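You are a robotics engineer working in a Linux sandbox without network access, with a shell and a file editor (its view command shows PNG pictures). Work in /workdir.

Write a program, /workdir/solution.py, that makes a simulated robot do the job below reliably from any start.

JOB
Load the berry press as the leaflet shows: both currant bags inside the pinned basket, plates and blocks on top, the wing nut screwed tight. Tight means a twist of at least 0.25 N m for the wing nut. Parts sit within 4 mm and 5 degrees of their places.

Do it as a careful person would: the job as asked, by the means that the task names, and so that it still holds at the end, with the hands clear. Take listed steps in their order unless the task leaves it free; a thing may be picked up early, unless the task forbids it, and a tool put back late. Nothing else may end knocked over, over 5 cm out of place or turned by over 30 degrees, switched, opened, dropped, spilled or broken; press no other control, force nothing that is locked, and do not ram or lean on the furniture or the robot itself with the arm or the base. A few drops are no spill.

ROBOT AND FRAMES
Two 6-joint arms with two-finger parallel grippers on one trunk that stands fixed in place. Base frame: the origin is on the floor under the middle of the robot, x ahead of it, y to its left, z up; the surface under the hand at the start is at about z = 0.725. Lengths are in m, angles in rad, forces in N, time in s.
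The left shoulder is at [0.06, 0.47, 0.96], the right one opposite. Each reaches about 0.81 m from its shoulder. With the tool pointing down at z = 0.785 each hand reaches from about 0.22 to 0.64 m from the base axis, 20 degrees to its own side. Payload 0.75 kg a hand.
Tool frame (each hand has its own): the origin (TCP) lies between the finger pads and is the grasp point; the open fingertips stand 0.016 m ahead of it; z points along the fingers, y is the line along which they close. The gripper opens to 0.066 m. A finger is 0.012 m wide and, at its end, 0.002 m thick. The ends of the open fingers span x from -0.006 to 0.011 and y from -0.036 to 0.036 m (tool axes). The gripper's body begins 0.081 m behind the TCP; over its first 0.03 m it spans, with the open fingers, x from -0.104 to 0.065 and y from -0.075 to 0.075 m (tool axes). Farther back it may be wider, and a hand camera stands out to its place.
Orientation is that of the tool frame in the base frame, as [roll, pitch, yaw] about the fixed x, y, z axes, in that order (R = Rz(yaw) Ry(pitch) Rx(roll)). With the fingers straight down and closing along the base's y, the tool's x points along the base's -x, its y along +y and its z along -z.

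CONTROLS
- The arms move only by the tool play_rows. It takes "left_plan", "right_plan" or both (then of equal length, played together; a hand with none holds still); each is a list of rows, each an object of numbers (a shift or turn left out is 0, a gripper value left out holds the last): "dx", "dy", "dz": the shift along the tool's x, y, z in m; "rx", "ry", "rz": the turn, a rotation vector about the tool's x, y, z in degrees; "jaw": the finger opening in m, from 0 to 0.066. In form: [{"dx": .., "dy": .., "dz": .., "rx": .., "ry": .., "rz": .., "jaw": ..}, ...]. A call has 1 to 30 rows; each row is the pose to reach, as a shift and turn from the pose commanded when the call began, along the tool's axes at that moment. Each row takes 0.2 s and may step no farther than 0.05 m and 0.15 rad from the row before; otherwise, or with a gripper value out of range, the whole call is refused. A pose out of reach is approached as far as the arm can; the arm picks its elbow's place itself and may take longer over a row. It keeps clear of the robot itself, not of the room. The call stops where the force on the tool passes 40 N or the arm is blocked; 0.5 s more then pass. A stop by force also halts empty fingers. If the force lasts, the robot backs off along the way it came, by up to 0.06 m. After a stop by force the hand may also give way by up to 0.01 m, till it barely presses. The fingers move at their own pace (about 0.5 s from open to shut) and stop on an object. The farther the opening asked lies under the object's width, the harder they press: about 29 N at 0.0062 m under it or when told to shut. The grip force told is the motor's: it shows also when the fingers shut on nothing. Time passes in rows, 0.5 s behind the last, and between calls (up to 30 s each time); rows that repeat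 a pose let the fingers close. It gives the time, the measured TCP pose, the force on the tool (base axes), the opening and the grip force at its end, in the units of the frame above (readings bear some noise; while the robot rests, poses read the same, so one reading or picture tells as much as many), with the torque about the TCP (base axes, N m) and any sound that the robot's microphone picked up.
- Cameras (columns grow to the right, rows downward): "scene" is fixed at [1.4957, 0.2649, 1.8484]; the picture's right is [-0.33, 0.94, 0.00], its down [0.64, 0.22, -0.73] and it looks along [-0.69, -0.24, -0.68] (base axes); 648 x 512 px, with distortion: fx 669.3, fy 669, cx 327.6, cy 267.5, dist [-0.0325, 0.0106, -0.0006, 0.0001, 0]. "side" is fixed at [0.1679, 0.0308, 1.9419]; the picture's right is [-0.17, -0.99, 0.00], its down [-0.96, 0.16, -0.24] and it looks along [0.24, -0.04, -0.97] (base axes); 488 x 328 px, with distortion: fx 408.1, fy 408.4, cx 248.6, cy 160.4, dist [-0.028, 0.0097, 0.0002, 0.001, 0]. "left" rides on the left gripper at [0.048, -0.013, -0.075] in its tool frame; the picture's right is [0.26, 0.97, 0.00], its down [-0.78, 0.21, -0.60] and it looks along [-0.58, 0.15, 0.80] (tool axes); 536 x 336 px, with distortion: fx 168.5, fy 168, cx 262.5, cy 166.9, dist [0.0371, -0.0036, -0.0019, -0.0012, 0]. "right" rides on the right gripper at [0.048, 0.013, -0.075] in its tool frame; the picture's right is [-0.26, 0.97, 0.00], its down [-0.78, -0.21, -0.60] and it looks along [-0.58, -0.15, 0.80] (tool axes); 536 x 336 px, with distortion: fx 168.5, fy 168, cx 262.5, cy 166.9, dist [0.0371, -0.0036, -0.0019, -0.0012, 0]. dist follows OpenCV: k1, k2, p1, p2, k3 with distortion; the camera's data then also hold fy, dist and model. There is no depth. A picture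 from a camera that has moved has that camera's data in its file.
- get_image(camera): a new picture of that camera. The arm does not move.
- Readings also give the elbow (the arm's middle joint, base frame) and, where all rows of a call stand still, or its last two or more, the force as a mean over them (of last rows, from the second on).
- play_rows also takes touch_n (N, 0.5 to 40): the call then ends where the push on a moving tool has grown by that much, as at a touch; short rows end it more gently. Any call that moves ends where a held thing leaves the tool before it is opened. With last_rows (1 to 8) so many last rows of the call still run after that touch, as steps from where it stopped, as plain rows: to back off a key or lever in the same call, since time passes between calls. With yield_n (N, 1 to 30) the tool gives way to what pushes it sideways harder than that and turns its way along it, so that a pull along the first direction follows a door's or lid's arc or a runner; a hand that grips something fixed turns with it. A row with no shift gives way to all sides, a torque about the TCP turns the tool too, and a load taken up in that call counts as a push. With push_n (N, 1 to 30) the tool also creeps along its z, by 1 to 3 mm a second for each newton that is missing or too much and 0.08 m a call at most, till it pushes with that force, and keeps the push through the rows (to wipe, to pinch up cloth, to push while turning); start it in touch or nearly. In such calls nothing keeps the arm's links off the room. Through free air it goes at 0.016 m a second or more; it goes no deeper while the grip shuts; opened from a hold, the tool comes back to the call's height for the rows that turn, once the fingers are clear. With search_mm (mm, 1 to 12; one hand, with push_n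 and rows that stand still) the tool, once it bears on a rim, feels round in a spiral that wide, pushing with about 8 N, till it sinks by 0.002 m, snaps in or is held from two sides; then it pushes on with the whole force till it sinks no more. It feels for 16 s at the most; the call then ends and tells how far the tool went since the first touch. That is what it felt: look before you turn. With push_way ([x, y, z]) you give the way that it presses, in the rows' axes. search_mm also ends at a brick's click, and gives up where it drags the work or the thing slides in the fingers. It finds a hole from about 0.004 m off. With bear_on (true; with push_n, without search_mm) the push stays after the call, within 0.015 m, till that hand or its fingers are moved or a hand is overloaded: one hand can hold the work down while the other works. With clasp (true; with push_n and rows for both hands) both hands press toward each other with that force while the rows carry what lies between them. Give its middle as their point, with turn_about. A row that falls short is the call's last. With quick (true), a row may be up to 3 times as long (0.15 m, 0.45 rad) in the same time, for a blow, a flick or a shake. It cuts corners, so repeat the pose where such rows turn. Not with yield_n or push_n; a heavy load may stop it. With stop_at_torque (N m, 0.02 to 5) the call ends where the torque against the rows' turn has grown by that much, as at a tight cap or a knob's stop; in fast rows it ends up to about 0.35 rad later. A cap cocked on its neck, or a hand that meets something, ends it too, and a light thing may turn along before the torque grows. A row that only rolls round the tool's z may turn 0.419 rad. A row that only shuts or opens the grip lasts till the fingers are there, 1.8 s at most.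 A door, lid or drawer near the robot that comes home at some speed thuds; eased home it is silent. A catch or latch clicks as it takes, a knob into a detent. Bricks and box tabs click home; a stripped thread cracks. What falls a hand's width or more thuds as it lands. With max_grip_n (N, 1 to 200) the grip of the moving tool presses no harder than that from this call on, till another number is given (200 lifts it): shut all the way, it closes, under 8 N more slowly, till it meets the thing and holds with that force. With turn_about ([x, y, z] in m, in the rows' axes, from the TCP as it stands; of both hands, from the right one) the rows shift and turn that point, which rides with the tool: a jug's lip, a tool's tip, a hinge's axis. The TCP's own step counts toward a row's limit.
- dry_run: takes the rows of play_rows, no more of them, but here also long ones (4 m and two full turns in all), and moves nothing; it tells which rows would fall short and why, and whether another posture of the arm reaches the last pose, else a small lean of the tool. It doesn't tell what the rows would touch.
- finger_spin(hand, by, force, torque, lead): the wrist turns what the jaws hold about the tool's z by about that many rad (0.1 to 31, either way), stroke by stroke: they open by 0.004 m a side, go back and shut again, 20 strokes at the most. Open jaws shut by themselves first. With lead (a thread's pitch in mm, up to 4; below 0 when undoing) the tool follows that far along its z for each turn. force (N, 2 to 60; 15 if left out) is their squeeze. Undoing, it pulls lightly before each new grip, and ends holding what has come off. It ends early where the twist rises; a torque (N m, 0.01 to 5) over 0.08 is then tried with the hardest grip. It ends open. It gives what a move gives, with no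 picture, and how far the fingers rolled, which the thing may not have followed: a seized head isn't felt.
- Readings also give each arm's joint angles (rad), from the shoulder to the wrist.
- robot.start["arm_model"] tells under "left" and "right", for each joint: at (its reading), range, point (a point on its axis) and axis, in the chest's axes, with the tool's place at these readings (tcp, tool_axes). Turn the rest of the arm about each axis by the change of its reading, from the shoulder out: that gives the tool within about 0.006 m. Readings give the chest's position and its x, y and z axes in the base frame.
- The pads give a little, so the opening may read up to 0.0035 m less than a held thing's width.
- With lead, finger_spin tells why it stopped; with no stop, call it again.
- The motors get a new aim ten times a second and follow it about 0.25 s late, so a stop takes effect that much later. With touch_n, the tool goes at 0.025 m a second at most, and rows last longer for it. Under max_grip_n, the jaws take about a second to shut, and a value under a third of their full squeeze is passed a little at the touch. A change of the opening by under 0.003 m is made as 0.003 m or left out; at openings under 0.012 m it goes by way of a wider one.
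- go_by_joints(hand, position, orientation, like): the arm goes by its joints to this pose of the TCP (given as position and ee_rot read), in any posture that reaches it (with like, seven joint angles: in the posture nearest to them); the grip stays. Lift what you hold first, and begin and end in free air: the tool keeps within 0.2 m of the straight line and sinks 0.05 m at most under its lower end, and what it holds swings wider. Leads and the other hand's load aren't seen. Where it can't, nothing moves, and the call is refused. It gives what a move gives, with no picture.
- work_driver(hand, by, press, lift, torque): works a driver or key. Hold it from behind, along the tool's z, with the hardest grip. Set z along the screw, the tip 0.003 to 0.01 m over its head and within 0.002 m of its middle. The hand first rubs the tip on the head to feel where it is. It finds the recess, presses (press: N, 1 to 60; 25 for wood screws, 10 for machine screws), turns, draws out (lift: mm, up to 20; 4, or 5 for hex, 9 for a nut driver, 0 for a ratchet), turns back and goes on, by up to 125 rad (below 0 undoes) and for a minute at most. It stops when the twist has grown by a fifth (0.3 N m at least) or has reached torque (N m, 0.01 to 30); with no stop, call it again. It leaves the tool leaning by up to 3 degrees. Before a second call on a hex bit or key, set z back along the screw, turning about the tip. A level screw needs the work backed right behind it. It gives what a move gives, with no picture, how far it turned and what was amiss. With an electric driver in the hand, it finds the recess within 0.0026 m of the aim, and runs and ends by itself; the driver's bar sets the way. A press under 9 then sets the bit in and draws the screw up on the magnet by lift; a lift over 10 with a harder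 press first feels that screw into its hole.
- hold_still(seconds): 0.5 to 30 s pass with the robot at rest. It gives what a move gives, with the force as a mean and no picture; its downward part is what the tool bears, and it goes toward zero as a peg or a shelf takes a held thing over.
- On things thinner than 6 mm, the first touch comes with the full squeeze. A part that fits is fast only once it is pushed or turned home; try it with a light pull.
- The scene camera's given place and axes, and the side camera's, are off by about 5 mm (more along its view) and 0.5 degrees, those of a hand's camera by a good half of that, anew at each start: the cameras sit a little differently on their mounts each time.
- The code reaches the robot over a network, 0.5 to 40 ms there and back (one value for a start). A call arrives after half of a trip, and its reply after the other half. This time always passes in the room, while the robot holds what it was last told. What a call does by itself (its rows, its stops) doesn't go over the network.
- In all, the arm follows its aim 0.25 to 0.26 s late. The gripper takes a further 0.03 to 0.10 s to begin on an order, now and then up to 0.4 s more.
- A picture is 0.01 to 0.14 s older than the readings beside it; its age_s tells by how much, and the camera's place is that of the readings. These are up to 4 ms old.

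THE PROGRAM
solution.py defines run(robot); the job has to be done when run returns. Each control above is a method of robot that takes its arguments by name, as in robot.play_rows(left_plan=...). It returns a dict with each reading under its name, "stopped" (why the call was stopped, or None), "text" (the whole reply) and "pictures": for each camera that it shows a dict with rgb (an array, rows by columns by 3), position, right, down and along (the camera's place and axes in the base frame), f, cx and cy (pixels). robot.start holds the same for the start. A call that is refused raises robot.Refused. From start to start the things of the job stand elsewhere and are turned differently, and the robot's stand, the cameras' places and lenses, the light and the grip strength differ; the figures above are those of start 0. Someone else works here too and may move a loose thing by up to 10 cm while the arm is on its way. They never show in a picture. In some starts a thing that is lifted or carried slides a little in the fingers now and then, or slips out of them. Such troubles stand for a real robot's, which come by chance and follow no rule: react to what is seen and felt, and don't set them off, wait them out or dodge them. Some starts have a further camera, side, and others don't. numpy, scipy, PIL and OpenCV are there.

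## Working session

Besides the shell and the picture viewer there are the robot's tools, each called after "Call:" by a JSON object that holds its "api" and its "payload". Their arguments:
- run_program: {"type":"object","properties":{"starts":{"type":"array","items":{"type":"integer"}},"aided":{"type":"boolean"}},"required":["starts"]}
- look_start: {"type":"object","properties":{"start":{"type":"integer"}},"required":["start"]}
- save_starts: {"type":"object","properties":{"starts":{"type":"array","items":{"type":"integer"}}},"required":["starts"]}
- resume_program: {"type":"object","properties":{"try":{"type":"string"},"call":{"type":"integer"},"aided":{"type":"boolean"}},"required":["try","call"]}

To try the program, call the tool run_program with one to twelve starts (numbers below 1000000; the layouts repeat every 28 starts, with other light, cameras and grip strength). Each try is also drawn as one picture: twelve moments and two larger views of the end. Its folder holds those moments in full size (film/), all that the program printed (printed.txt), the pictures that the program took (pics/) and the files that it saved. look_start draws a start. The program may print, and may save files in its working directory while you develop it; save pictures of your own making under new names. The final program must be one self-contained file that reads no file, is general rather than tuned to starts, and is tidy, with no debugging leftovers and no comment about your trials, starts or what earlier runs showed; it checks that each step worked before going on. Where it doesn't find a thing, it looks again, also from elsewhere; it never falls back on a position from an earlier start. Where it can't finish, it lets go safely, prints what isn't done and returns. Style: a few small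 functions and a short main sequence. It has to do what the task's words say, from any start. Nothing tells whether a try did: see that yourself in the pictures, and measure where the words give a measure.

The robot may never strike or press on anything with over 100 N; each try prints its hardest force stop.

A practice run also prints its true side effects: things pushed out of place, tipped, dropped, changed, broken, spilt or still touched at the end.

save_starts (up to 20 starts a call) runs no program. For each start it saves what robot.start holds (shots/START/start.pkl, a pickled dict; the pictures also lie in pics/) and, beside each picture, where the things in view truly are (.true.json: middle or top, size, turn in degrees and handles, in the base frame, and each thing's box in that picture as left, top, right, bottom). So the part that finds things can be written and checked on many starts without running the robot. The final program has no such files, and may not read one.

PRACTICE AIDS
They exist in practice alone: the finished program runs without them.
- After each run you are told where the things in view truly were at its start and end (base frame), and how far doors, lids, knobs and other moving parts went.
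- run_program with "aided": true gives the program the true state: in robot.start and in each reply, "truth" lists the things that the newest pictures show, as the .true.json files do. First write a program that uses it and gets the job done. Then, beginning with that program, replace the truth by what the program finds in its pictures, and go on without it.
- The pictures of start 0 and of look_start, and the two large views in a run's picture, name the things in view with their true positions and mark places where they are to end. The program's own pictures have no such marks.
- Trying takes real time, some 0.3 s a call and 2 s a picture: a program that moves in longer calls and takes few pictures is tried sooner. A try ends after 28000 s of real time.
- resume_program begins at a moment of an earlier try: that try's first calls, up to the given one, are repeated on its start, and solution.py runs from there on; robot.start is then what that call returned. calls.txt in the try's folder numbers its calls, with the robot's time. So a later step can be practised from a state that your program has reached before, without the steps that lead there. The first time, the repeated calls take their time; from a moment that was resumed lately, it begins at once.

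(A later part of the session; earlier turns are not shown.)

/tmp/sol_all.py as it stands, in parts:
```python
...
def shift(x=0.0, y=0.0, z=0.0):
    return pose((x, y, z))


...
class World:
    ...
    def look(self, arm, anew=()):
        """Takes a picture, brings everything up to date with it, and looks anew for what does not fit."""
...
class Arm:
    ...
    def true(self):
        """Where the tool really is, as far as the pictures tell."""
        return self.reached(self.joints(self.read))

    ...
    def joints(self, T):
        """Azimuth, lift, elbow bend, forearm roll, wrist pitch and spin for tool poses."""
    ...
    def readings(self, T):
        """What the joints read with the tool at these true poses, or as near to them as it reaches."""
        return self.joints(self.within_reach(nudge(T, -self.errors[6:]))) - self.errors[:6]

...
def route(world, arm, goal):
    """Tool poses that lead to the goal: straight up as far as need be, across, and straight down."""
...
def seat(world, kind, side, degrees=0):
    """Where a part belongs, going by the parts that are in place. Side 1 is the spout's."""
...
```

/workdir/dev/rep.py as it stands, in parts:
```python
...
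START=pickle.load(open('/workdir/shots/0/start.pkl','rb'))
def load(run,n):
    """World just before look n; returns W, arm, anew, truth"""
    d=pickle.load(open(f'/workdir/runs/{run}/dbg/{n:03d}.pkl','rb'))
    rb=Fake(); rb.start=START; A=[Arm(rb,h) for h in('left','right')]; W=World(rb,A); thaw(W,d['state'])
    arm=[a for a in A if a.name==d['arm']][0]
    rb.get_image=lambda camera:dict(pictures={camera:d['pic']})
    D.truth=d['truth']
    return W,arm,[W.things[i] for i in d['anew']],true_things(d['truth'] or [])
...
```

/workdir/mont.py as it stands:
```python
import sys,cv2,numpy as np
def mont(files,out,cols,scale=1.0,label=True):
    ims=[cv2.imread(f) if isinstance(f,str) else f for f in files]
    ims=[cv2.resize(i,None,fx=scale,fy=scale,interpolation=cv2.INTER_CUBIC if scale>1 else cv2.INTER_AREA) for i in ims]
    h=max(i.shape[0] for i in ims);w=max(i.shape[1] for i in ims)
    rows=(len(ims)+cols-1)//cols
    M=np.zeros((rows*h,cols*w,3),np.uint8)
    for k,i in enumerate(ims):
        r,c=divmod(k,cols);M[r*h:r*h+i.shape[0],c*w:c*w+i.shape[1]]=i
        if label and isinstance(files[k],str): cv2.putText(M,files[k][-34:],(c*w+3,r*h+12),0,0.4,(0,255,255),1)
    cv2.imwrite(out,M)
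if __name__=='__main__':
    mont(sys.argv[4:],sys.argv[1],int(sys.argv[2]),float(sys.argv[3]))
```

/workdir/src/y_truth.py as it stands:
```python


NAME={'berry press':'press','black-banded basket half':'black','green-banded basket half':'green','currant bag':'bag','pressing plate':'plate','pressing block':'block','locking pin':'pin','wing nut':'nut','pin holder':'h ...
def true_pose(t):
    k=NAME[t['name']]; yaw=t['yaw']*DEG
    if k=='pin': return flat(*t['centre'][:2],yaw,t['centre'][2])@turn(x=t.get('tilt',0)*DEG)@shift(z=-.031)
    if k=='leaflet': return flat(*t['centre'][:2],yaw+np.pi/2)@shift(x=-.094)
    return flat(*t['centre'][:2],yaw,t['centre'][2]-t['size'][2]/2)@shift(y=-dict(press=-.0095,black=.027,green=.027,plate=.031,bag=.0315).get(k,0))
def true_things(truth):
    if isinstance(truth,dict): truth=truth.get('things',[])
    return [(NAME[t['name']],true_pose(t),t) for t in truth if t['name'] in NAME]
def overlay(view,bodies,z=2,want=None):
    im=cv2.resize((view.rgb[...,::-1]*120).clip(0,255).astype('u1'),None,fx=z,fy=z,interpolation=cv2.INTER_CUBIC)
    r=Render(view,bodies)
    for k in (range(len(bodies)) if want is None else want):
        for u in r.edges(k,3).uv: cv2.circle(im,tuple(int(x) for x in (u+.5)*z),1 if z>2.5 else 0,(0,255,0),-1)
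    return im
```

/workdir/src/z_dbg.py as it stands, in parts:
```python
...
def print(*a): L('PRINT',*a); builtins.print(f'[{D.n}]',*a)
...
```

```bash
cd /workdir; ./lg 021_start115 34 72 full; echo; ./lg 021_start116 106 118 full
```

```text
 34 r [426 -12 110] w42.8 pre:.49 *bag:.30 hand (-0.5 0.1 -0.4 -0.1 -1.1 -0.1) goal (0.2 -1.6 11.0 -0.4 0.0 0.2)
 35 r [427 -11 101] w42.8 pre:.47 *bag:.31 hand (-0.5 0.1 -0.4 -0.1 -1.1 -0.1) goal (0.6 0.5 1.3 0.0 -0.1 0.3)
>> let_go c87 
 36 r [426 -11 147] w52.6 pre:.53 bag:.51
>> review c90 
 37 r [378 -22 249] w65.7 pre:.50 bag:.52 blo:.77
 38 r [385 0 251] w65.7 pre:.53 bag:.56 blo:.74 pin:.56 pin:.51
 seat bag 0 ok est(-0.1 0.6 33.5 -0.1 0.2 -0.6) true(-0.6 0.0 34.5 0.0 0.0 -0.0) tilt 0
>> install c95 
 39 r [ 634 -269 199] w65.7 bag:.57
>> take c97 bag right cost 5.5 seat None contact [ 0. 31. 52.] toolz [0.33, -0.28, -0.9] spare 0.016 rough True
 40 r [ 679 -278 112] w58.7 bag:.64 blo:.73
 41 r [ 678 -278 77] w58.7 bag:.54
PRINT Trying again: the bag is not well between the fingers
>> recover c103 
>> let_go c103 
>> install c105 
 42 r [ 634 -268 195] w65.7 bag:.51
>> take c107 bag right cost 5.4 seat None contact [ 0. 31. 52.] toolz [0.33, -0.28, -0.9] spare 0.016 rough True
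 43 r [ 679 -278 112] w58.7 bag:.63 blo:.74
 44 r [ 677 -278 76] w58.7 bag:.50
PRINT Trying again: the bag is not well between the fingers
>> recover c113 
>> let_go c113 
>> install c115 
 45 r [ 635 -269 196] w65.9 bag:.52
>> take c117 bag right cost 5.3 seat None contact [ 0. 31. 52.] toolz [0.33, -0.28, -0.9] spare 0.016 rough True
 46 r [ 677 -278 110] w59.1 bag:.64 blo:.74
 47 r [ 678 -278 79] w59.1 bag:.54
PRINT Trying again: the bag is not well between the fingers
>> recover c123 
>> let_go c123 
>> install c125 
 48 r [ 634 -270 197] w65.9 bag:.52
>> take c127 bag right cost 5.3 seat None contact [ 0. 31. 52.] toolz [0.33, -0.28, -0.9] spare 0.016 rough True
 49 r [ 679 -277 113] w58.9 bag:.63 blo:.75
 50 r [ 677 -276 80] w58.9 bag:.54
PRINT Trying again: the bag is not well between the fingers
>> recover c133 
>> let_go c133 
>> install c135 
 51 r [ 634 -268 200] w65.9 bag:.56
>> take c137 bag right cost 5.2 seat None contact [ 0. 31. 52.] toolz [0.33, -0.28, -0.9] spare 0.016 rough True
 52 r [ 679 -277 112] w58.9 bag:.62 blo:.75
 53 r [ 678 -277 78] w58.9 bag:.47
PRINT Trying again: the bag is not well between the fingers
>> recover c143 
>> let_go c143 
>> install c145 
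 54 r [ 635 -268 197] w65.9 bag:.53
>> take c147 bag right cost 5.3 seat None contact [ 0. 31. 52.] toolz [0.33, -0.28, -0.9] spare 0.016 rough True
 55 r [ 680 -277 113] w58.9 bag:.65 blo:.75
 56 r [ 679 -277 81] w58.9 bag:.58
PRINT Trying again: the bag is not well between the fingers
>> recover c153 
>> let_go c153 
>> install c155 
 57 r [ 636 -270 198] w65.9 bag:.55
>> take c157 bag right cost 5.2 seat None contact [ 0. 31. 52.] toolz [0.33, -0.28, -0.9] spare 0.016 rough True
 58 r [ 679 -277 111] w59.1 bag:.66 blo:.75
 59 r [ 678 -278 77] w59.1 bag:.56
PRINT Trying again: the bag is not well between the fingers
>> recover c163 
>> let_go c163 
>> install c165 
 60 r [ 636 -268 202] w65.9 bag:.53
>> take c167 bag right cost 5.3 seat None contact [ 0. 31. 52.] toolz [0.33, -0.28, -0.9] spare 0.016 rough True
 61 r [ 680 -277 111] w59.1 bag:.64 blo:.75
 62 r [ 680 -278 79] w59.1 bag:.55
PRINT Trying again: the bag is not well between the fingers
>> recover c173 
>> let_go c173 
>> install c175 
 63 r [ 635 -269 199] w65.9 bag:.50
>> take c177 bag right cost 5.3 seat None contact [ 0. 31. 52.] toolz [0.33, -0.28, -0.9] spare 0.016 rough True
 64 r [ 680 -277 112] w59.1 bag:.63 blo:.75
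 65 r [ 680 -277 80] w59.1 bag:.58
PRINT Trying again: the bag is not well between the fingers
>> recover c183 
>> let_go c183 
>> install c185 
 66 r [ 635 -269 199] w65.9 bag:.53
>> take c187 bag right cost 5.2 seat None contact [ 0. 31. 52.] toolz [0.33, -0.28, -0.9] spare 0.016 rough True
 67 r [ 680 -277 110] w59.1 bag:.55 blo:.75
PRINT Trying again: the bag is not where it was
>> recover c189 
>> let_go c189 
>> install c191 
 68 r [ 650 -405 199] w65.9 bag:.61
>> take c193 bag right cost 4.0 seat None contact [ 0. 31. 52.] toolz [-0.0, -0.14, -0.99] spare 0.016 rough True
 69 r [ 664 -368 112] w59.1 bag:.63 pla:.53
 70 r [ 663 -368 80] w59.1 bag:.56 pla:.54
 71 r [ 661 -368 84] w46.0 *bag:.50 pla:.51 hand (-1.4 0.1 0.1 -0.1 -1.4 -0.1)
>> lower c201 
 72 r [ 641 -331 88] w46.0 *bag:.46 hand (-1.4 0.1 0.1 -0.1 -1.4 -0.1) goal (-3.1 0.0 24.3 0.1 0.9 0.4)

106 l [344 -6 132] w8.3 pre:.45 *gre:.42 bag:.34 hand (0.8 0.4 1.1 -0.1 0.2 0.2) goal (-1.0 -0.8 0.5 -0.4 -0.1 -0.0)
107 l [344 -7 132] w8.3 pre:.43 *gre:.45 bag:.35 hand (0.8 0.4 1.1 -0.1 0.2 0.2) goal (-0.8 -1.3 0.6 -0.3 0.1 -0.1)
>> let_go c267 
108 l [347 -7 181] w30.2 pre:.39 gre:.44 bag:.37
>> review c270 
109 l [419 8 247] w65.9 pre:.32 bla:.44 gre:.45 bag:.47 bag:.38 blo:.74
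110 l [386 10 247] w65.9 pre:.34 bla:.50 gre:.38 bag:.53 bag:.43
 seat bag 1 ok est(0.1 -1.9 33.0 2.3 -0.0 177.1) true(1.2 -2.8 34.5 0.0 0.0 177.0) tilt 0
 seat bag 0 ok est(-3.4 0.7 34.1 -0.4 0.9 -1.0) true(-2.4 0.5 34.5 0.0 0.0 0.0) tilt 0
 seat green 1 ok est(0.9 0.7 33.8 0.1 -0.6 179.5) true(0.4 -1.9 34.5 -0.0 -0.0 -180.0) tilt 0
>> install c276 
111 l [335 257 171] w65.9 hol:.77 pin:.58
>> take c278 pin left cost 1.4 seat (1, 80) contact [ 0. 0. 52.] toolz [-0.0, -0.84, -0.54] spare 0.016 rough False
112 l [334 249 65] w32.0 pin:.51
113 l [332 250 33] w32.0 pin:.46
114 l [333 251 42] w14.4 *pin:.38 hand (0.8 0.8 1.0 -0.1 0.3 0.4)
>> lower c286 
STOP play_rows stopped in row 10 (left hand): the held thing left the tool; the commanded pose is now the measured one
SOUND ['heard: thud, thud, thud, thud']
PRINT Trying again: the left arm was stopped: stopped in row 10 (left hand): the held thing left the tool; the commanded pose is now the measured one
>> recover c288 
>> let_go c288 
>> install c290 
115 l [335 259 203] w65.9 hol:.77
116 l [258 96 252] w65.9 gre:.43 hol:.78
117 l [378 106 252] w65.9 hol:.75
118 l [463 119 248] w65.9 pin:.56
```

```bash
cd /workdir; ls runs/021_start118 | head -30; grep -nE "^ *(30[3-8]|73[2-5]) " runs/021_start118/calls.txt | cut -c1-400; head -5 runs/021_start118/calls.txt | cut -c1-300; cat dev/rep.py; cat dev/ed.py; cat py
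```

```text
calls.txt
dbg
film
film.png
log.txt
pics
printed.txt
solution.py
state_1004.pkl
state_1015.pkl
state_1026.pkl
state_1037.pkl
state_1049.pkl
state_1059.pkl
state_116.pkl
state_143.pkl
state_166.pkl
state_202.pkl
state_245.pkl
state_274.pkl
state_294.pkl
state_315.pkl
state_33.pkl
state_335.pkl
state_353.pkl
state_373.pkl
state_393.pkl
state_411.pkl
state_429.pkl
state_447.pkl
303:303 643.5 s play_rows
304:304 645.0 s play_rows
305:305 645.0 s get_image
306:306 648.5 s play_rows
307:307 649.2 s go_by_joints
308:308 653.8 s play_rows
732:732 1353.2 s play_rows
733:733 1353.2 s get_image
734:734 1360.0 s play_rows
735:735 1362.3 s play_rows
1 2.2 s go_by_joints
2 3.7 s go_by_joints
3 9.1 s play_rows
4 9.2 s get_image
5 17.5 s play_rows
from lib import *
exec(open('/workdir/src/z_dbg.py').read().split('def freeze')[0].split('_look=World.look')[0].replace("def print(*a)","def _p(*a)"))
exec('def freeze'+open('/workdir/src/z_dbg.py').read().split('def freeze')[1].split('def traced')[0])
class Fake: pass
START=pickle.load(open('/workdir/shots/0/start.pkl','rb'))
def load(run,n):
    """World just before look n; returns W, arm, anew, truth"""
    d=pickle.load(open(f'/workdir/runs/{run}/dbg/{n:03d}.pkl','rb'))
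    rb=Fake(); rb.start=START; A=[Arm(rb,h) for h in('left','right')]; W=World(rb,A); thaw(W,d['state'])
    arm=[a for a in A if a.name==d['arm']][0]
    rb.get_image=lambda camera:dict(pictures={camera:d['pic']})
    D.truth=d['truth']
    return W,arm,[W.things[i] for i in d['anew']],true_things(d['truth'] or [])
def trace_identify(W,TT):
    ident=W.identify
    def identify(*a):
        f=ident(*a)
        if f.T is not None:
            m=apply(f.T,SHAPES[f.kind].middle[None])[0]; d=min([(norm((apply(P,SHAPES[k].middle[None])[0]-m)[:2]),k) for k,P,_ in TT] or [(0,'')])
            print('   id',f.kind,m[:2].round(3),round(f.score,2),round(f.gain),f.whole,'near',d[1],round(d[0]*1000))
        return f
    W.identify=identify
def crop(view,bodies,centre,radius,z=4):
    part=view.window(centre,radius); return overlay(part,bodies,z)
def chain(run,n0,n1,each):
    """replays looks n0..n1 with the present code; load is set as in the recorded states"""
    W,arm,anew,TT=load(run,n0)
    for n in range(n0,n1+1):
        W2,a2,anew,TT=load(run,n); arm=[a for a in W.arms if a.name==a2.name][0]
        arm.read,arm.width,arm.robot=a2.read,a2.width,a2.robot
        if a2.load and not arm.load:
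            arm.load=W.things[W2.things.index(a2.load)]; each('grip',W,arm,a2,TT)
        if not a2.load and arm.load: W.loosen(arm.load,arm.load.T,spread(1.5,2)); arm.load=None
        v=W.look(arm,[W.things[W2.things.index(t)] for t in anew]); each(n,W,arm,v,TT)
def truth_of(t,TT):
    c=[(T,tt) for k,T,tt in TT if k==t.kind]
    return min(c,key=lambda T:norm((T[0]-t.T)[:3,3])) if c else (None,None)
def sub(f,a,b,cnt=1):
    f=f if '/' in f else __import__('glob').glob('/workdir/src/'+f+'_*.py')[0]
    s=open(f).read(); assert a in s,(f,a); open(f,'w').write(s.replace(a,b,cnt))
def between(f,a,b,new):
    f=f if '/' in f else __import__('glob').glob('/workdir/src/'+f+'_*.py')[0]
    s=open(f).read(); i=s.index(a); j=s.index(b,i) if b else len(s); open(f,'w').write(s[:i]+new+s[j:])
#!/bin/bash
cd /workdir; OMP_NUM_THREADS=1 PYTHONPATH=/workdir/dev:$PYTHONPATH timeout 570 python "$@"
```

```bash
cd /workdir; cat > dev/t_route.py <<'E'
from rep import *
import sys
run,n=sys.argv[1],int(sys.argv[2]); m=int(sys.argv[3])
W,arm,anew,TT=load(run,n); W.look(arm)
print('start',arm.true[:3,3].round(3),(arm.joints(arm.read)).round(2))
W2,a2,_,_=load(run,m)
g=a2.true
path=route(W,arm,g)
for T in path:
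    q=arm.readings(T); print(T[:3,3].round(3),T[:3,2].round(2),q.round(2),'wrist',(T[:3,3]-.2*T[:3,2]).round(3))
E
./py dev/t_route.py 021_start118 123 269; cat dev/lib.py | head -20
```

```text
start [0.42 0.21 0.77] [-0.52  0.33  0.8  -0.25  1.69 -0.3 ]
[0.42 0.21 0.77] [-0.59  0.1  -0.8 ] [-0.52  0.34  0.8  -0.25  1.7  -0.31] wrist [0.54 0.19 0.93]
[0.42 0.21 0.78] [-0.59  0.1  -0.8 ] [-0.52  0.36  0.81 -0.25  1.71 -0.31] wrist [0.54 0.19 0.94]
[0.42 0.21 0.79] [-0.59  0.1  -0.8 ] [-0.52  0.38  0.81 -0.25  1.74 -0.31] wrist [0.54 0.19 0.95]
[0.42 0.21 0.81] [-0.59  0.1  -0.8 ] [-0.52  0.42  0.81 -0.25  1.77 -0.32] wrist [0.54 0.19 0.97]
[0.42 0.21 0.84] [-0.59  0.1  -0.8 ] [-0.52  0.46  0.8  -0.25  1.82 -0.33] wrist [0.54 0.19 1.  ]
[0.42 0.21 0.86] [-0.59  0.1  -0.8 ] [-0.52  0.49  0.78 -0.26  1.87 -0.35] wrist [0.54 0.19 1.02]
[0.42 0.21 0.89] [-0.59  0.1  -0.8 ] [-0.52  0.53  0.75 -0.26  1.93 -0.36] wrist [0.54 0.19 1.05]
[0.42 0.21 0.91] [-0.59  0.1  -0.8 ] [-0.52  0.55  0.71 -0.27  2.   -0.38] wrist [0.54 0.19 1.07]
[0.42 0.21 0.94] [-0.59  0.1  -0.8 ] [-0.52  0.57  0.66 -0.28  2.06 -0.39] wrist [0.54 0.19 1.1 ]
[0.42 0.21 0.96] [-0.59  0.1  -0.8 ] [-0.52  0.57  0.6  -0.29  2.12 -0.41] wrist [0.54 0.19 1.12]
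[0.42 0.21 0.97] [-0.59  0.1  -0.8 ] [-0.52  0.57  0.56 -0.29  2.17 -0.43] wrist [0.54 0.19 1.13]
[0.42 0.21 0.98] [-0.59  0.1  -0.8 ] [-0.52  0.57  0.52 -0.3   2.2  -0.44] wrist [0.54 0.19 1.14]
[0.42 0.21 0.98] [-0.59  0.1  -0.8 ] [-0.52  0.57  0.51 -0.3   2.21 -0.44] wrist [0.54 0.19 1.15]
[0.42 0.21 0.98] [-0.59  0.11 -0.8 ] [-0.52  0.57  0.51 -0.3   2.2  -0.45] wrist [0.54 0.19 1.14]
[0.42 0.2  0.98] [-0.56  0.12 -0.82] [-0.54  0.57  0.51 -0.27  2.18 -0.46] wrist [0.54 0.18 1.14]
[0.42 0.2  0.97] [-0.52  0.14 -0.84] [-0.56  0.57  0.52 -0.24  2.14 -0.49] wrist [0.53 0.17 1.14]
[0.43 0.19 0.96] [-0.46  0.16 -0.87] [-0.59  0.57  0.53 -0.19  2.08 -0.52] wrist [0.52 0.15 1.14]
[0.43 0.17 0.96] [-0.38  0.18 -0.9 ] [-0.63  0.58  0.55 -0.13  2.01 -0.56] wrist [0.51 0.14 1.14]
[0.43 0.16 0.95] [-0.29  0.21 -0.93] [-0.68  0.58  0.56 -0.05  1.93 -0.61] wrist [0.49 0.12 1.13]
[0.43 0.14 0.94] [-0.17  0.23 -0.96] [-0.73  0.58  0.58  0.03  1.84 -0.66] wrist [0.47 0.09 1.13]
[0.44 0.12 0.93] [-0.04  0.24 -0.97] [-0.79  0.59  0.6   0.11  1.74 -0.72] wrist [0.45 0.07 1.13]
[0.44 0.1  0.93] [ 0.1   0.24 -0.97] [-0.85  0.59  0.62  0.21  1.64 -0.78] wrist [0.42 0.05 1.12]
[0.44 0.07 0.93] [ 0.25  0.22 -0.94] [-0.91  0.6   0.64  0.3   1.53 -0.84] wrist [0.39 0.03 1.12]
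[0.44 0.04 0.93] [ 0.38  0.17 -0.91] [-0.97  0.6   0.66  0.39  1.42 -0.91] wrist [0.37 0.01 1.12]
[0.44 0.01 0.94] [ 0.5   0.1  -0.86] [-1.03  0.6   0.68  0.49  1.32 -0.97] wrist [ 0.34 -0.01  1.11]
[ 0.43 -0.01  0.95] [ 0.59  0.02 -0.8 ] [-1.09  0.61  0.7   0.57  1.22 -1.03] wrist [ 0.31 -0.02  1.11]
[ 0.41 -0.04  0.96] [ 0.66 -0.07 -0.75] [-1.14  0.61  0.72  0.65  1.13 -1.08] wrist [ 0.28 -0.03  1.1 ]
[ 0.4  -0.07  0.96] [ 0.71 -0.15 -0.69] [-1.19  0.62  0.74  0.73  1.05 -1.13] wrist [ 0.26 -0.04  1.1 ]
[ 0.38 -0.09  0.97] [ 0.73 -0.23 -0.64] [-1.23  0.62  0.75  0.79  0.98 -1.17] wrist [ 0.24 -0.05  1.1 ]
[ 0.37 -0.11  0.98] [ 0.74 -0.3  -0.6 ] [-1.26  0.62  0.76  0.84  0.92 -1.2 ] wrist [ 0.22 -0.05  1.1 ]
[ 0.36 -0.12  0.98] [ 0.74 -0.35 -0.57] [-1.29  0.62  0.77  0.87  0.88 -1.23] wrist [ 0.21 -0.06  1.1 ]
[ 0.35 -0.13  0.98] [ 0.74 -0.38 -0.55] [-1.3   0.62  0.77  0.9   0.86 -1.24] wrist [ 0.2  -0.06  1.09]
[ 0.35 -0.14  0.98] [ 0.74 -0.39 -0.55] [-1.31  0.62  0.77  0.9   0.85 -1.24] wrist [ 0.2  -0.06  1.09]
[ 0.35 -0.14  0.98] [ 0.74 -0.39 -0.55] [-1.31  0.62  0.79  0.91  0.84 -1.26] wrist [ 0.2  -0.06  1.09]
[ 0.35 -0.14  0.96] [ 0.74 -0.39 -0.55] [-1.31  0.61  0.81  0.94  0.82 -1.31] wrist [ 0.2  -0.06  1.07]
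[ 0.35 -0.14  0.95] [ 0.74 -0.39 -0.55] [-1.31  0.59  0.84  0.97  0.8  -1.35] wrist [ 0.2  -0.06  1.06]
[ 0.35 -0.14  0.94] [ 0.74 -0.39 -0.55] [-1.31  0.58  0.85  0.99  0.79 -1.37] wrist [ 0.2  -0.06  1.05]
import sys,os,pickle,glob,time,json
sys.path[:0]=['/workdir','/workdir/dev']
_src=''.join(open(f).read() for f in sorted(glob.glob('/workdir/src/[a-k]_*.py')))
open('/tmp/sol_all.py','w').write(_src)
exec(compile(_src,'/tmp/sol_all.py','exec'))
exec(open('/workdir/src/y_truth.py').read())
from mont import mont
np.set_printoptions(suppress=True,precision=2,linewidth=170)
def layout(s):
    import tr
    TT=[(k,T) for k,T,_ in true_things(tr.truth(s%28))]; P=dict(TT)['press']
    if 'leaflet' not in dict(TT): TT.append(('leaflet',flat(P[0,3]+.17,P[1,3]+(.05 if s%28==3 else -.02),0)))
    return TT
def draw_top(TT,label='',extra=(),sc=380):
    im=np.full((int(.66*sc),int(1.26*sc),3),255,'u1'); px=lambda p:(int(.63*sc-p[1]*sc),int(.66*sc-(p[0]-.15)*sc))
    for k,T in TT:
        c=np.array(COLOURS[MATERIALS[SHAPES[k].material[0]]] if k not in('black','green') else COLOURS[k])[::-1]*130
        for p in apply(T,SHAPES[k].cloud[::2]): cv2.circle(im,px(p),0,c.tolist(),-1)
    for a in(1,-1): cv2.circle(im,px((.06,.47*a)),int(.58*sc),(255,150,0),1)
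    for p in extra: cv2.circle(im,px(p),int(.1*sc),(0,0,255),1)
```

```bash
cd /workdir; cat > dev/t_x.py <<'E'
from rep import *
print(np.array(START['arm_model']['left']['range']))
W,arm,anew,TT=load('021_start116',114); W.look(arm)
print('start',arm.true[:3,3].round(3),(arm.joints(arm.read)).round(2))
pin=arm.load
goal=seat(W,'pin',1,80)
g=shift(z=.062)@goal@inv(arm.in_hand)
for T in route(W,arm,g)[:24]:
    q=arm.readings(T); print(T[:3,3].round(3),T[:3,2].round(2),q.round(2),'wrist',(T[:3,3]-.2*T[:3,2]).round(3))
E
./py dev/t_x.py; sed -n 284,290p runs/021_start116/calls.txt
```

```text
[[-3.05  3.05]
 [-1.82  1.22]
 [ 0.    0.  ]
 [ 0.03  3.11]
 [-3.05  3.05]
 [-1.83  2.2 ]
 [-3.05  3.05]]
start [0.33 0.25 0.77] [-0.72  0.65  1.43  0.08  1.33  0.03]
[0.33 0.25 0.77] [-0.38  0.38 -0.84] [-0.72  0.66  1.43  0.08  1.33  0.03] wrist [0.41 0.17 0.94]
[0.33 0.25 0.78] [-0.38  0.38 -0.84] [-0.72  0.68  1.43  0.08  1.36  0.03] wrist [0.41 0.17 0.95]
[0.33 0.25 0.8 ] [-0.38  0.38 -0.84] [-0.72  0.72  1.43  0.08  1.39  0.03] wrist [0.41 0.17 0.97]
[0.33 0.25 0.82] [-0.38  0.38 -0.84] [-0.72  0.76  1.43  0.08  1.44  0.03] wrist [0.41 0.17 0.99]
[0.33 0.25 0.84] [-0.38  0.38 -0.84] [-0.72  0.81  1.42  0.07  1.5   0.04] wrist [0.41 0.17 1.01]
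[0.33 0.25 0.87] [-0.38  0.38 -0.84] [-0.72  0.86  1.4   0.07  1.56  0.04] wrist [0.41 0.17 1.04]
[0.33 0.25 0.89] [-0.38  0.38 -0.84] [-0.72  0.9   1.37  0.08  1.63  0.04] wrist [0.41 0.17 1.06]
[0.33 0.25 0.92] [-0.38  0.38 -0.84] [-0.72  0.93  1.35  0.08  1.69  0.04] wrist [0.41 0.17 1.08]
[0.33 0.25 0.93] [-0.38  0.38 -0.84] [-0.72  0.95  1.32  0.08  1.73  0.05] wrist [0.41 0.17 1.1 ]
[0.33 0.25 0.94] [-0.38  0.38 -0.84] [-0.72  0.96  1.3   0.08  1.76  0.05] wrist [0.41 0.17 1.11]
[0.33 0.25 0.95] [-0.38  0.38 -0.84] [-0.72  0.97  1.3   0.08  1.77  0.05] wrist [0.41 0.17 1.11]
[0.33 0.25 0.95] [-0.39  0.38 -0.84] [-0.72  0.97  1.3   0.07  1.77  0.05] wrist [0.41 0.17 1.11]
[0.33 0.25 0.94] [-0.39  0.36 -0.85] [-0.71  0.96  1.3   0.06  1.76  0.07] wrist [0.41 0.17 1.11]
[0.33 0.24 0.94] [-0.4   0.34 -0.85] [-0.71  0.96  1.29  0.04  1.75  0.11] wrist [0.41 0.18 1.11]
[0.33 0.24 0.94] [-0.41  0.31 -0.86] [-0.71  0.95  1.29  0.01  1.74  0.15] wrist [0.41 0.18 1.11]
[0.33 0.23 0.94] [-0.42  0.28 -0.86] [-0.7   0.95  1.29 -0.02  1.72  0.2 ] wrist [0.42 0.18 1.11]
[0.33 0.23 0.93] [-0.44  0.23 -0.87] [-0.7   0.94  1.28 -0.06  1.7   0.27] wrist [0.42 0.18 1.11]
[0.33 0.21 0.93] [-0.45  0.18 -0.87] [-0.69  0.93  1.27 -0.11  1.68  0.35] wrist [0.42 0.18 1.11]
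[0.34 0.2  0.93] [-0.47  0.12 -0.88] [-0.68  0.92  1.27 -0.17  1.65  0.43] wrist [0.43 0.18 1.1 ]
[0.34 0.19 0.93] [-0.48  0.05 -0.88] [-0.67  0.91  1.26 -0.22  1.62  0.52] wrist [0.43 0.18 1.1 ]
[0.34 0.18 0.92] [-0.49 -0.02 -0.87] [-0.66  0.9   1.25 -0.28  1.59  0.62] wrist [0.44 0.18 1.1 ]
[0.34 0.17 0.92] [-0.5  -0.09 -0.86] [-0.65  0.89  1.25 -0.35  1.56  0.72] wrist [0.44 0.19 1.09]
[0.34 0.16 0.92] [-0.5  -0.17 -0.85] [-0.64  0.87  1.24 -0.42  1.52  0.82] wrist [0.45 0.19 1.09]
[0.35 0.14 0.92] [-0.51 -0.24 -0.83] [-0.63  0.86  1.23 -0.48  1.49  0.93] wrist [0.45 0.19 1.09]
284 606.4 s play_rows
285 607.9 s play_rows
286 607.9 s get_image
287 611.5 s play_rows
288 612.3 s go_by_joints
289 613.6 s play_rows
290 615.4 s play_rows
```

```bash
cd /workdir; cat dev/m.py; python dev/m.py 021_start115 39 40 41 42 69 70 71 72
```

```text
import sys,cv2,numpy as np
run=sys.argv[1]; ims=[]
for n in sys.argv[2:]:
    im=cv2.imread(f'/workdir/runs/{run}/dbg/{int(n):03d}.jpg')[60:600,230:850].copy(); cv2.putText(im,n,(5,25),0,.8,(0,255,255),2); ims.append(im)
while len(ims)%3: ims.append(0*ims[0])
cv2.imwrite('/workdir/v/a.png',np.vstack([np.hstack(ims[i:i+3]) for i in range(0,len(ims),3)]))
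```

View /workdir/v/a.png

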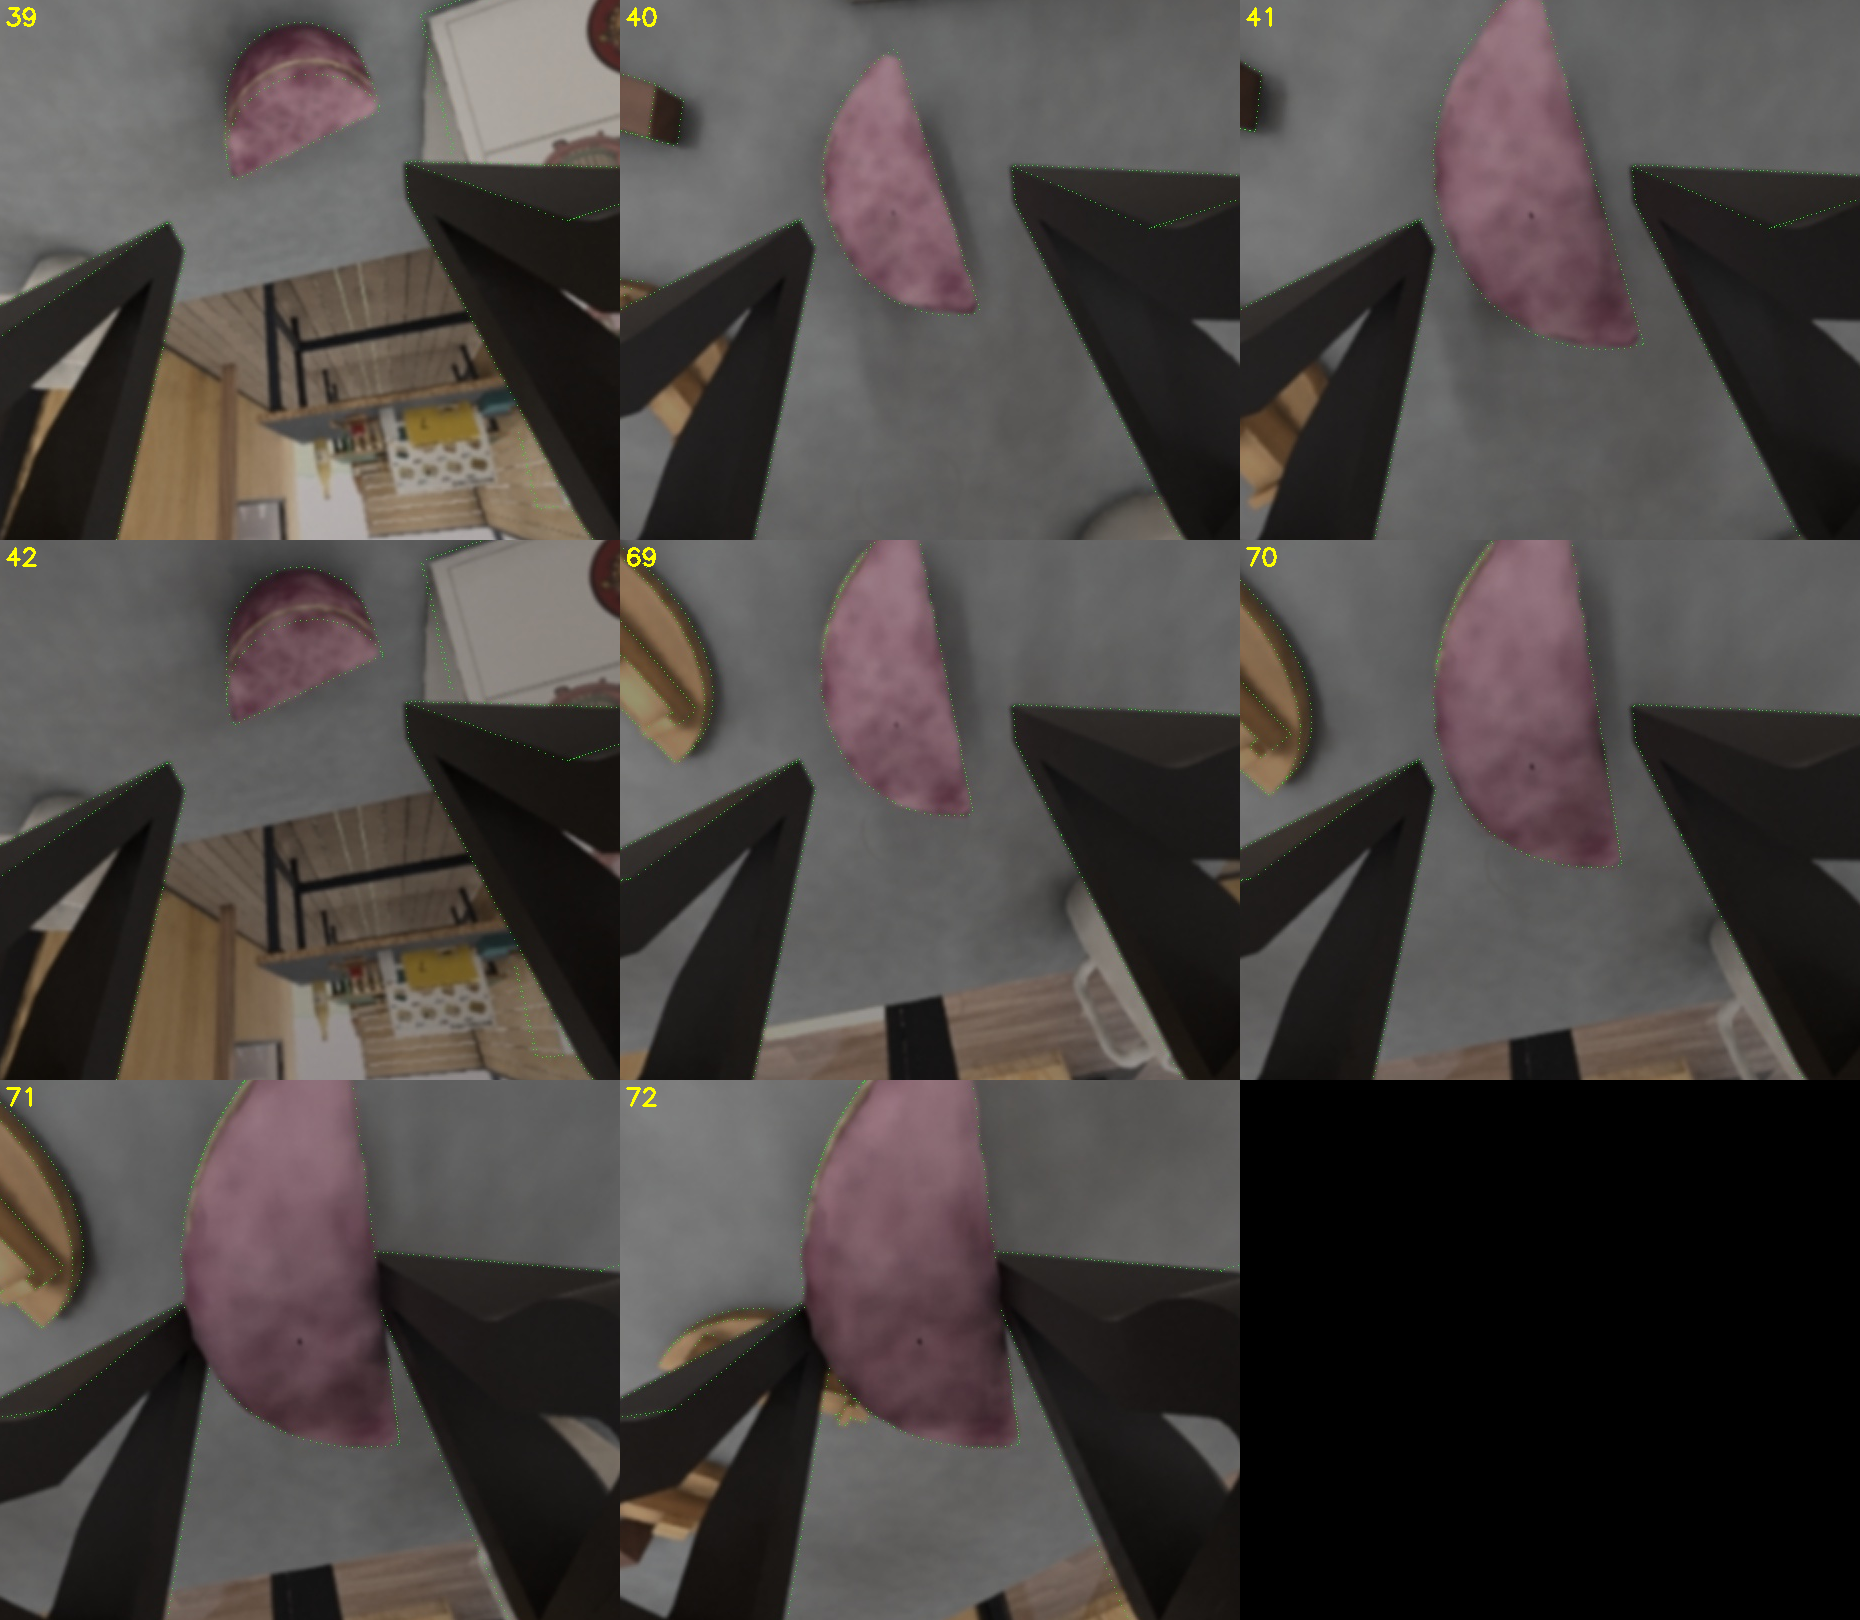

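```bash
cd /workdir; for f in runs/*/log.txt; do grep -B3 -H "^STOP.*left the tool" $f | grep -E "STOP|\*" | sed -E 's/ c[0-9]+ [0-9]+s//; s/the commanded.*//; s/runs\///; s/log.txt//' | cut -c1-170; done; ls runs/*/log.txt | wc -l; grep -h "^>> take" runs/*/log.txt | wc -l; grep -H SOUND runs/*/log.txt | cut -c1-100 | head -30
```

```text
021_start116/:STOP play_rows stopped in row 1 (right hand): the held thing left the tool; 
021_start116/-114 l [333 251  42] w14.4 *pin:0.38 hand (0.8 0.8 1.0 -0.1 0.3 0.4)
021_start116/:STOP play_rows stopped in row 10 (left hand): the held thing left the tool; 
021_start119/:STOP play_rows stopped in row 3 (right hand): the held thing left the tool; 
021_start119/:STOP play_rows stopped in row 3 (right hand): the held thing left the tool; 
15
202
runs/021_start116/log.txt:SOUND ['heard: thud, thud, thud, thud']
```

```bash
cd /workdir; ./lg 021_start114 48 56 full; echo; ./lg 021_start114 200 222 full; grep -E "seat pin" runs/021_start112/log.txt
```

```text
 48 r [376 -77 251] w65.7 pre:.50 bla:.59 bag:.34
 49 r [376 -62 250] w65.7 pre:.49 bag:.38 blo:.79
 seat bag 1 ok est(-1.1 1.1 32.5 -0.3 0.7 180.0) true(-2.5 0.7 34.5 0.0 0.0 180.0) tilt 0
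>> install c117 
 50 r [ 688 -345 193] w65.7 bag:.61 blo:.74
>> take c119 bag right cost 5.0 seat None contact [-12. 3.35 55. ] toolz [0.57, 0.06, -0.82] spare 0.016 rough False
 51 r [ 736 -326 117] w58.6 bag:.45
 52 r [ 737 -327 81] w58.6 bag:.38
 53 r [ 734 -325 70] w44.6 *bag:.36 hand (-2.7 -0.1 -0.9 0.2 -1.7 0.1)
>> lower c127 
STOP play_rows stopped in row 6 (right hand): the arm was blocked; the commanded pose is now the measured one
PRINT Trying again: the right arm was stopped: stopped in row 6 (right hand): the arm was blocked; the commanded pose is now the measured one
>> recover c129 
>> lower c129 
 54 r [ 725 -332 96] w44.6 *bag:.33 hand (-2.7 -0.1 -0.9 0.2 -1.7 0.1) goal (0.5 0.3 32.3 -0.1 -0.1 -0.2)
 55 r [ 724 -332 70] w44.6 *bag:.33 hand (-2.7 -0.1 -0.9 0.2 -1.7 0.1) goal (-0.8 0.3 6.3 -0.1 0.0 0.2)
 56 r [ 726 -332 67] w44.6 *bag:.31 hand (-2.7 -0.1 -0.9 0.2 -1.7 0.1) goal (2.0 0.4 2.9 -0.0 -0.1 0.2)
>> let_go c135 
>> install c137 

200 l [328 122 164] w66.0 blo:.73 nut:.67
>> take c486 block right cost 0.7 seat (0, 0) contact [ 0. 18. 17.] toolz [-0.0, -0.26, -0.97] spare 0.016 rough False
201 r [313 101 79] w37.8 blo:.69
202 r [314 105 50] w37.8 blo:.67
203 r [311 104 53] w20.8 *blo:.57 hand (-2.5 -0.5 -0.9 0.2 -0.6 0.2)
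>> lower c496 
204 r [ 379 -104 199] w20.8 pre:.35 bla:.40 gre:.45 pla:.22 *blo:.25 blo:.39 pin:.28 hand (-2.5 -0.5 -0.9 0.2 -0.6 0.2) goal (-0.4 -8.7 38.4 0.1 0.3 0.3)
205 r [379 -97 182] w20.8 pre:.37 bla:.40 gre:.45 pla:.15 pla:.24 *blo:.09 blo:.32 pin:.33 hand (-2.5 -0.5 -0.9 0.2 -0.6 0.2) goal (-0.7 -1.6 20.8 -0.1 0.3 -0.2)
206 r [379 -96 172] w20.8 pre:.35 bla:.38 gre:.40 pla:.14 *blo:.25 blo:.33 pin:.41 hand (-1.2 -0.3 -2.3 0.5 -0.8 1.2) goal (1.6 -1.1 12.5 0.1 0.3 -0.9)
207 r [378 -95 170] w20.8 pre:.36 bla:.38 gre:.39 pla:.14 *blo:.22 blo:.27 pin:.44 hand (-1.2 -0.3 -2.3 0.5 -0.8 1.2) goal (-0.1 -0.6 10.0 -0.4 0.1 0.0)
208 r [378 -95 160] w20.8 pre:.36 bla:.38 gre:.36 pla:.12 *blo:.23 blo:.28 pin:.50 hand (-1.2 -0.3 -2.3 0.5 -0.8 1.2) goal (-0.1 0.2 0.2 0.1 0.0 -0.0)
>> let_go c507 
209 r [376 -95 206] w42.8 pre:.39 bla:.39 gre:.42 pla:.16 pla:.38 blo:.43 blo:.39 pin:.34
>> review c510 
210 r [373 -76 254] w65.7 pre:.34 bla:.41 gre:.42 pla:.26 pla:.44 blo:.56 blo:.29 pin:.59 pin:.61
211 r [375 -62 248] w65.7 pre:.34 bla:.37 gre:.40 pla:.22 pla:.45 blo:.26 blo:.51 pin:.54 pin:.62
 seat bag 1 ok est(-0.2 2.7 34.1 1.0 2.3 -179.7) true(-2.2 -1.6 34.5 0.0 0.0 179.0) tilt 0
 seat bag 0 ok est(0.3 0.4 32.7 -0.8 -0.6 -2.4) true(0.8 0.2 34.5 0.0 0.0 -1.0) tilt 0
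 seat block 1 BAD est(-23.2 4.2 133.0 0.8 -0.7 0.1) true(-24.0 2.7 134.5 -0.0 -0.0 -179.0) tilt 0
PRINT The block sits badly and is taken again.
 seat block 0 ok est(19.6 0.9 134.0 0.1 0.3 1.1) true(18.5 0.8 134.5 -0.0 -0.0 -179.0) tilt 0
>> install c515 
212 r [363 -49 298] w65.7 pre:.40 bla:.37 gre:.45 pla:.20 pla:.25 blo:.46 blo:.29 pin:.54 pin:.62
>> take c517 block right cost 0.7 seat (1, 0) contact [ 0. 18. 17.] toolz [-0.0, -0.26, -0.97] spare 0.016 rough False
213 r [399 -57 213] w37.8 pre:.36 bla:.41 gre:.37 pla:.21 pla:.32 blo:.53 blo:.29 pin:.56 pin:.55
PRINT Trying again: the block is not where it was
>> recover c520 
>> let_go c520 
>> install c522 
214 r [360 -48 298] w65.7 pre:.40 bla:.37 gre:.44 pla:.23 pla:.23 blo:.41 blo:.31 pin:.54 pin:.58
>> take c525 block right cost 0.8 seat (1, 0) contact [ 0. 18. 17.] toolz [-0.0, -0.17, -0.98] spare 0.016 rough False
215 r [396 -56 212] w37.8 pre:.34 bla:.38 gre:.35 pla:.16 pla:.29 blo:.45 blo:.25 pin:.56 pin:.57
PRINT Trying again: the block is not where it was
>> recover c528 
>> let_go c528 
>> install c530 
216 r [360 -49 299] w65.7 pre:.38 bla:.38 gre:.43 pla:.20 pla:.22 blo:.44 blo:.30 pin:.55 pin:.61
>> take c533 block right cost 1.2 seat (1, 0) contact [ 0. -30. 17.] toolz [0.0, 0.0, -1.0] spare 0.016 rough False
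217 r [354 -40 215] w37.8 pre:.41 bla:.39 gre:.41 pla:.24 pla:.27 blo:.43 blo:.41 pin:.55
218 r [352 -41 178] w37.8 pre:.42 bla:.44 gre:.45 pla:.24 pla:.29 blo:.45 blo:.42
219 r [355 -40 189] w20.8 pre:.39 bla:.40 gre:.42 pla:.33 blo:.42 *blo:.41 pin:.51 hand (-0.6 -0.3 0.3 0.2 -0.0 -0.1)
>> lower c541 
220 r [356 -29 202] w20.8 pre:.40 bla:.39 gre:.42 pla:.32 blo:.40 *blo:.45 pin:.56 hand (-0.6 -0.3 0.3 0.2 -0.0 -0.1) goal (4.1 10.5 39.9 0.1 -0.1 0.2)
221 r [351 -36 181] w20.8 pre:.41 bla:.39 gre:.44 pla:.24 blo:.41 *blo:.47 hand (-0.6 -0.3 0.3 0.2 -0.0 -0.1) goal (-0.2 3.0 19.3 0.2 0.1 0.0)
222 r [352 -38 174] w20.8 pre:.40 bla:.45 gre:.45 pla:.25 blo:.43 *blo:.50 hand (-0.6 -0.3 0.3 0.2 -0.0 -0.1) goal (0.0 1.5 11.9 0.3 -0.0 0.0)
   seat pin 1 ok est(-76.8 -0.1 91.7 -0.8 -0.9 80.4) true(-77.1 -0.1 92.5 0.0 0.0 96.0) tilt 0
   seat pin 1 ok est(-78.0 0.3 91.3 0.5 -0.2 80.5) true(-76.8 -1.1 92.5 0.0 0.0 96.0) tilt 0
   seat pin 0 ok est(76.1 1.2 91.5 -0.2 -0.7 179.8) true(76.3 -0.5 92.5 -0.0 -0.0 -165.0) tilt 0
   seat pin 1 BAD est(-76.2 4.0 93.5 0.4 1.8 80.7) true(-76.7 -2.0 92.5 0.0 0.0 96.0) tilt 0
   seat pin 0 ok est(77.9 -0.1 93.2 1.6 -0.6 -179.6) true(77.1 1.8 92.5 -0.0 -0.0 -160.0) tilt 0
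```

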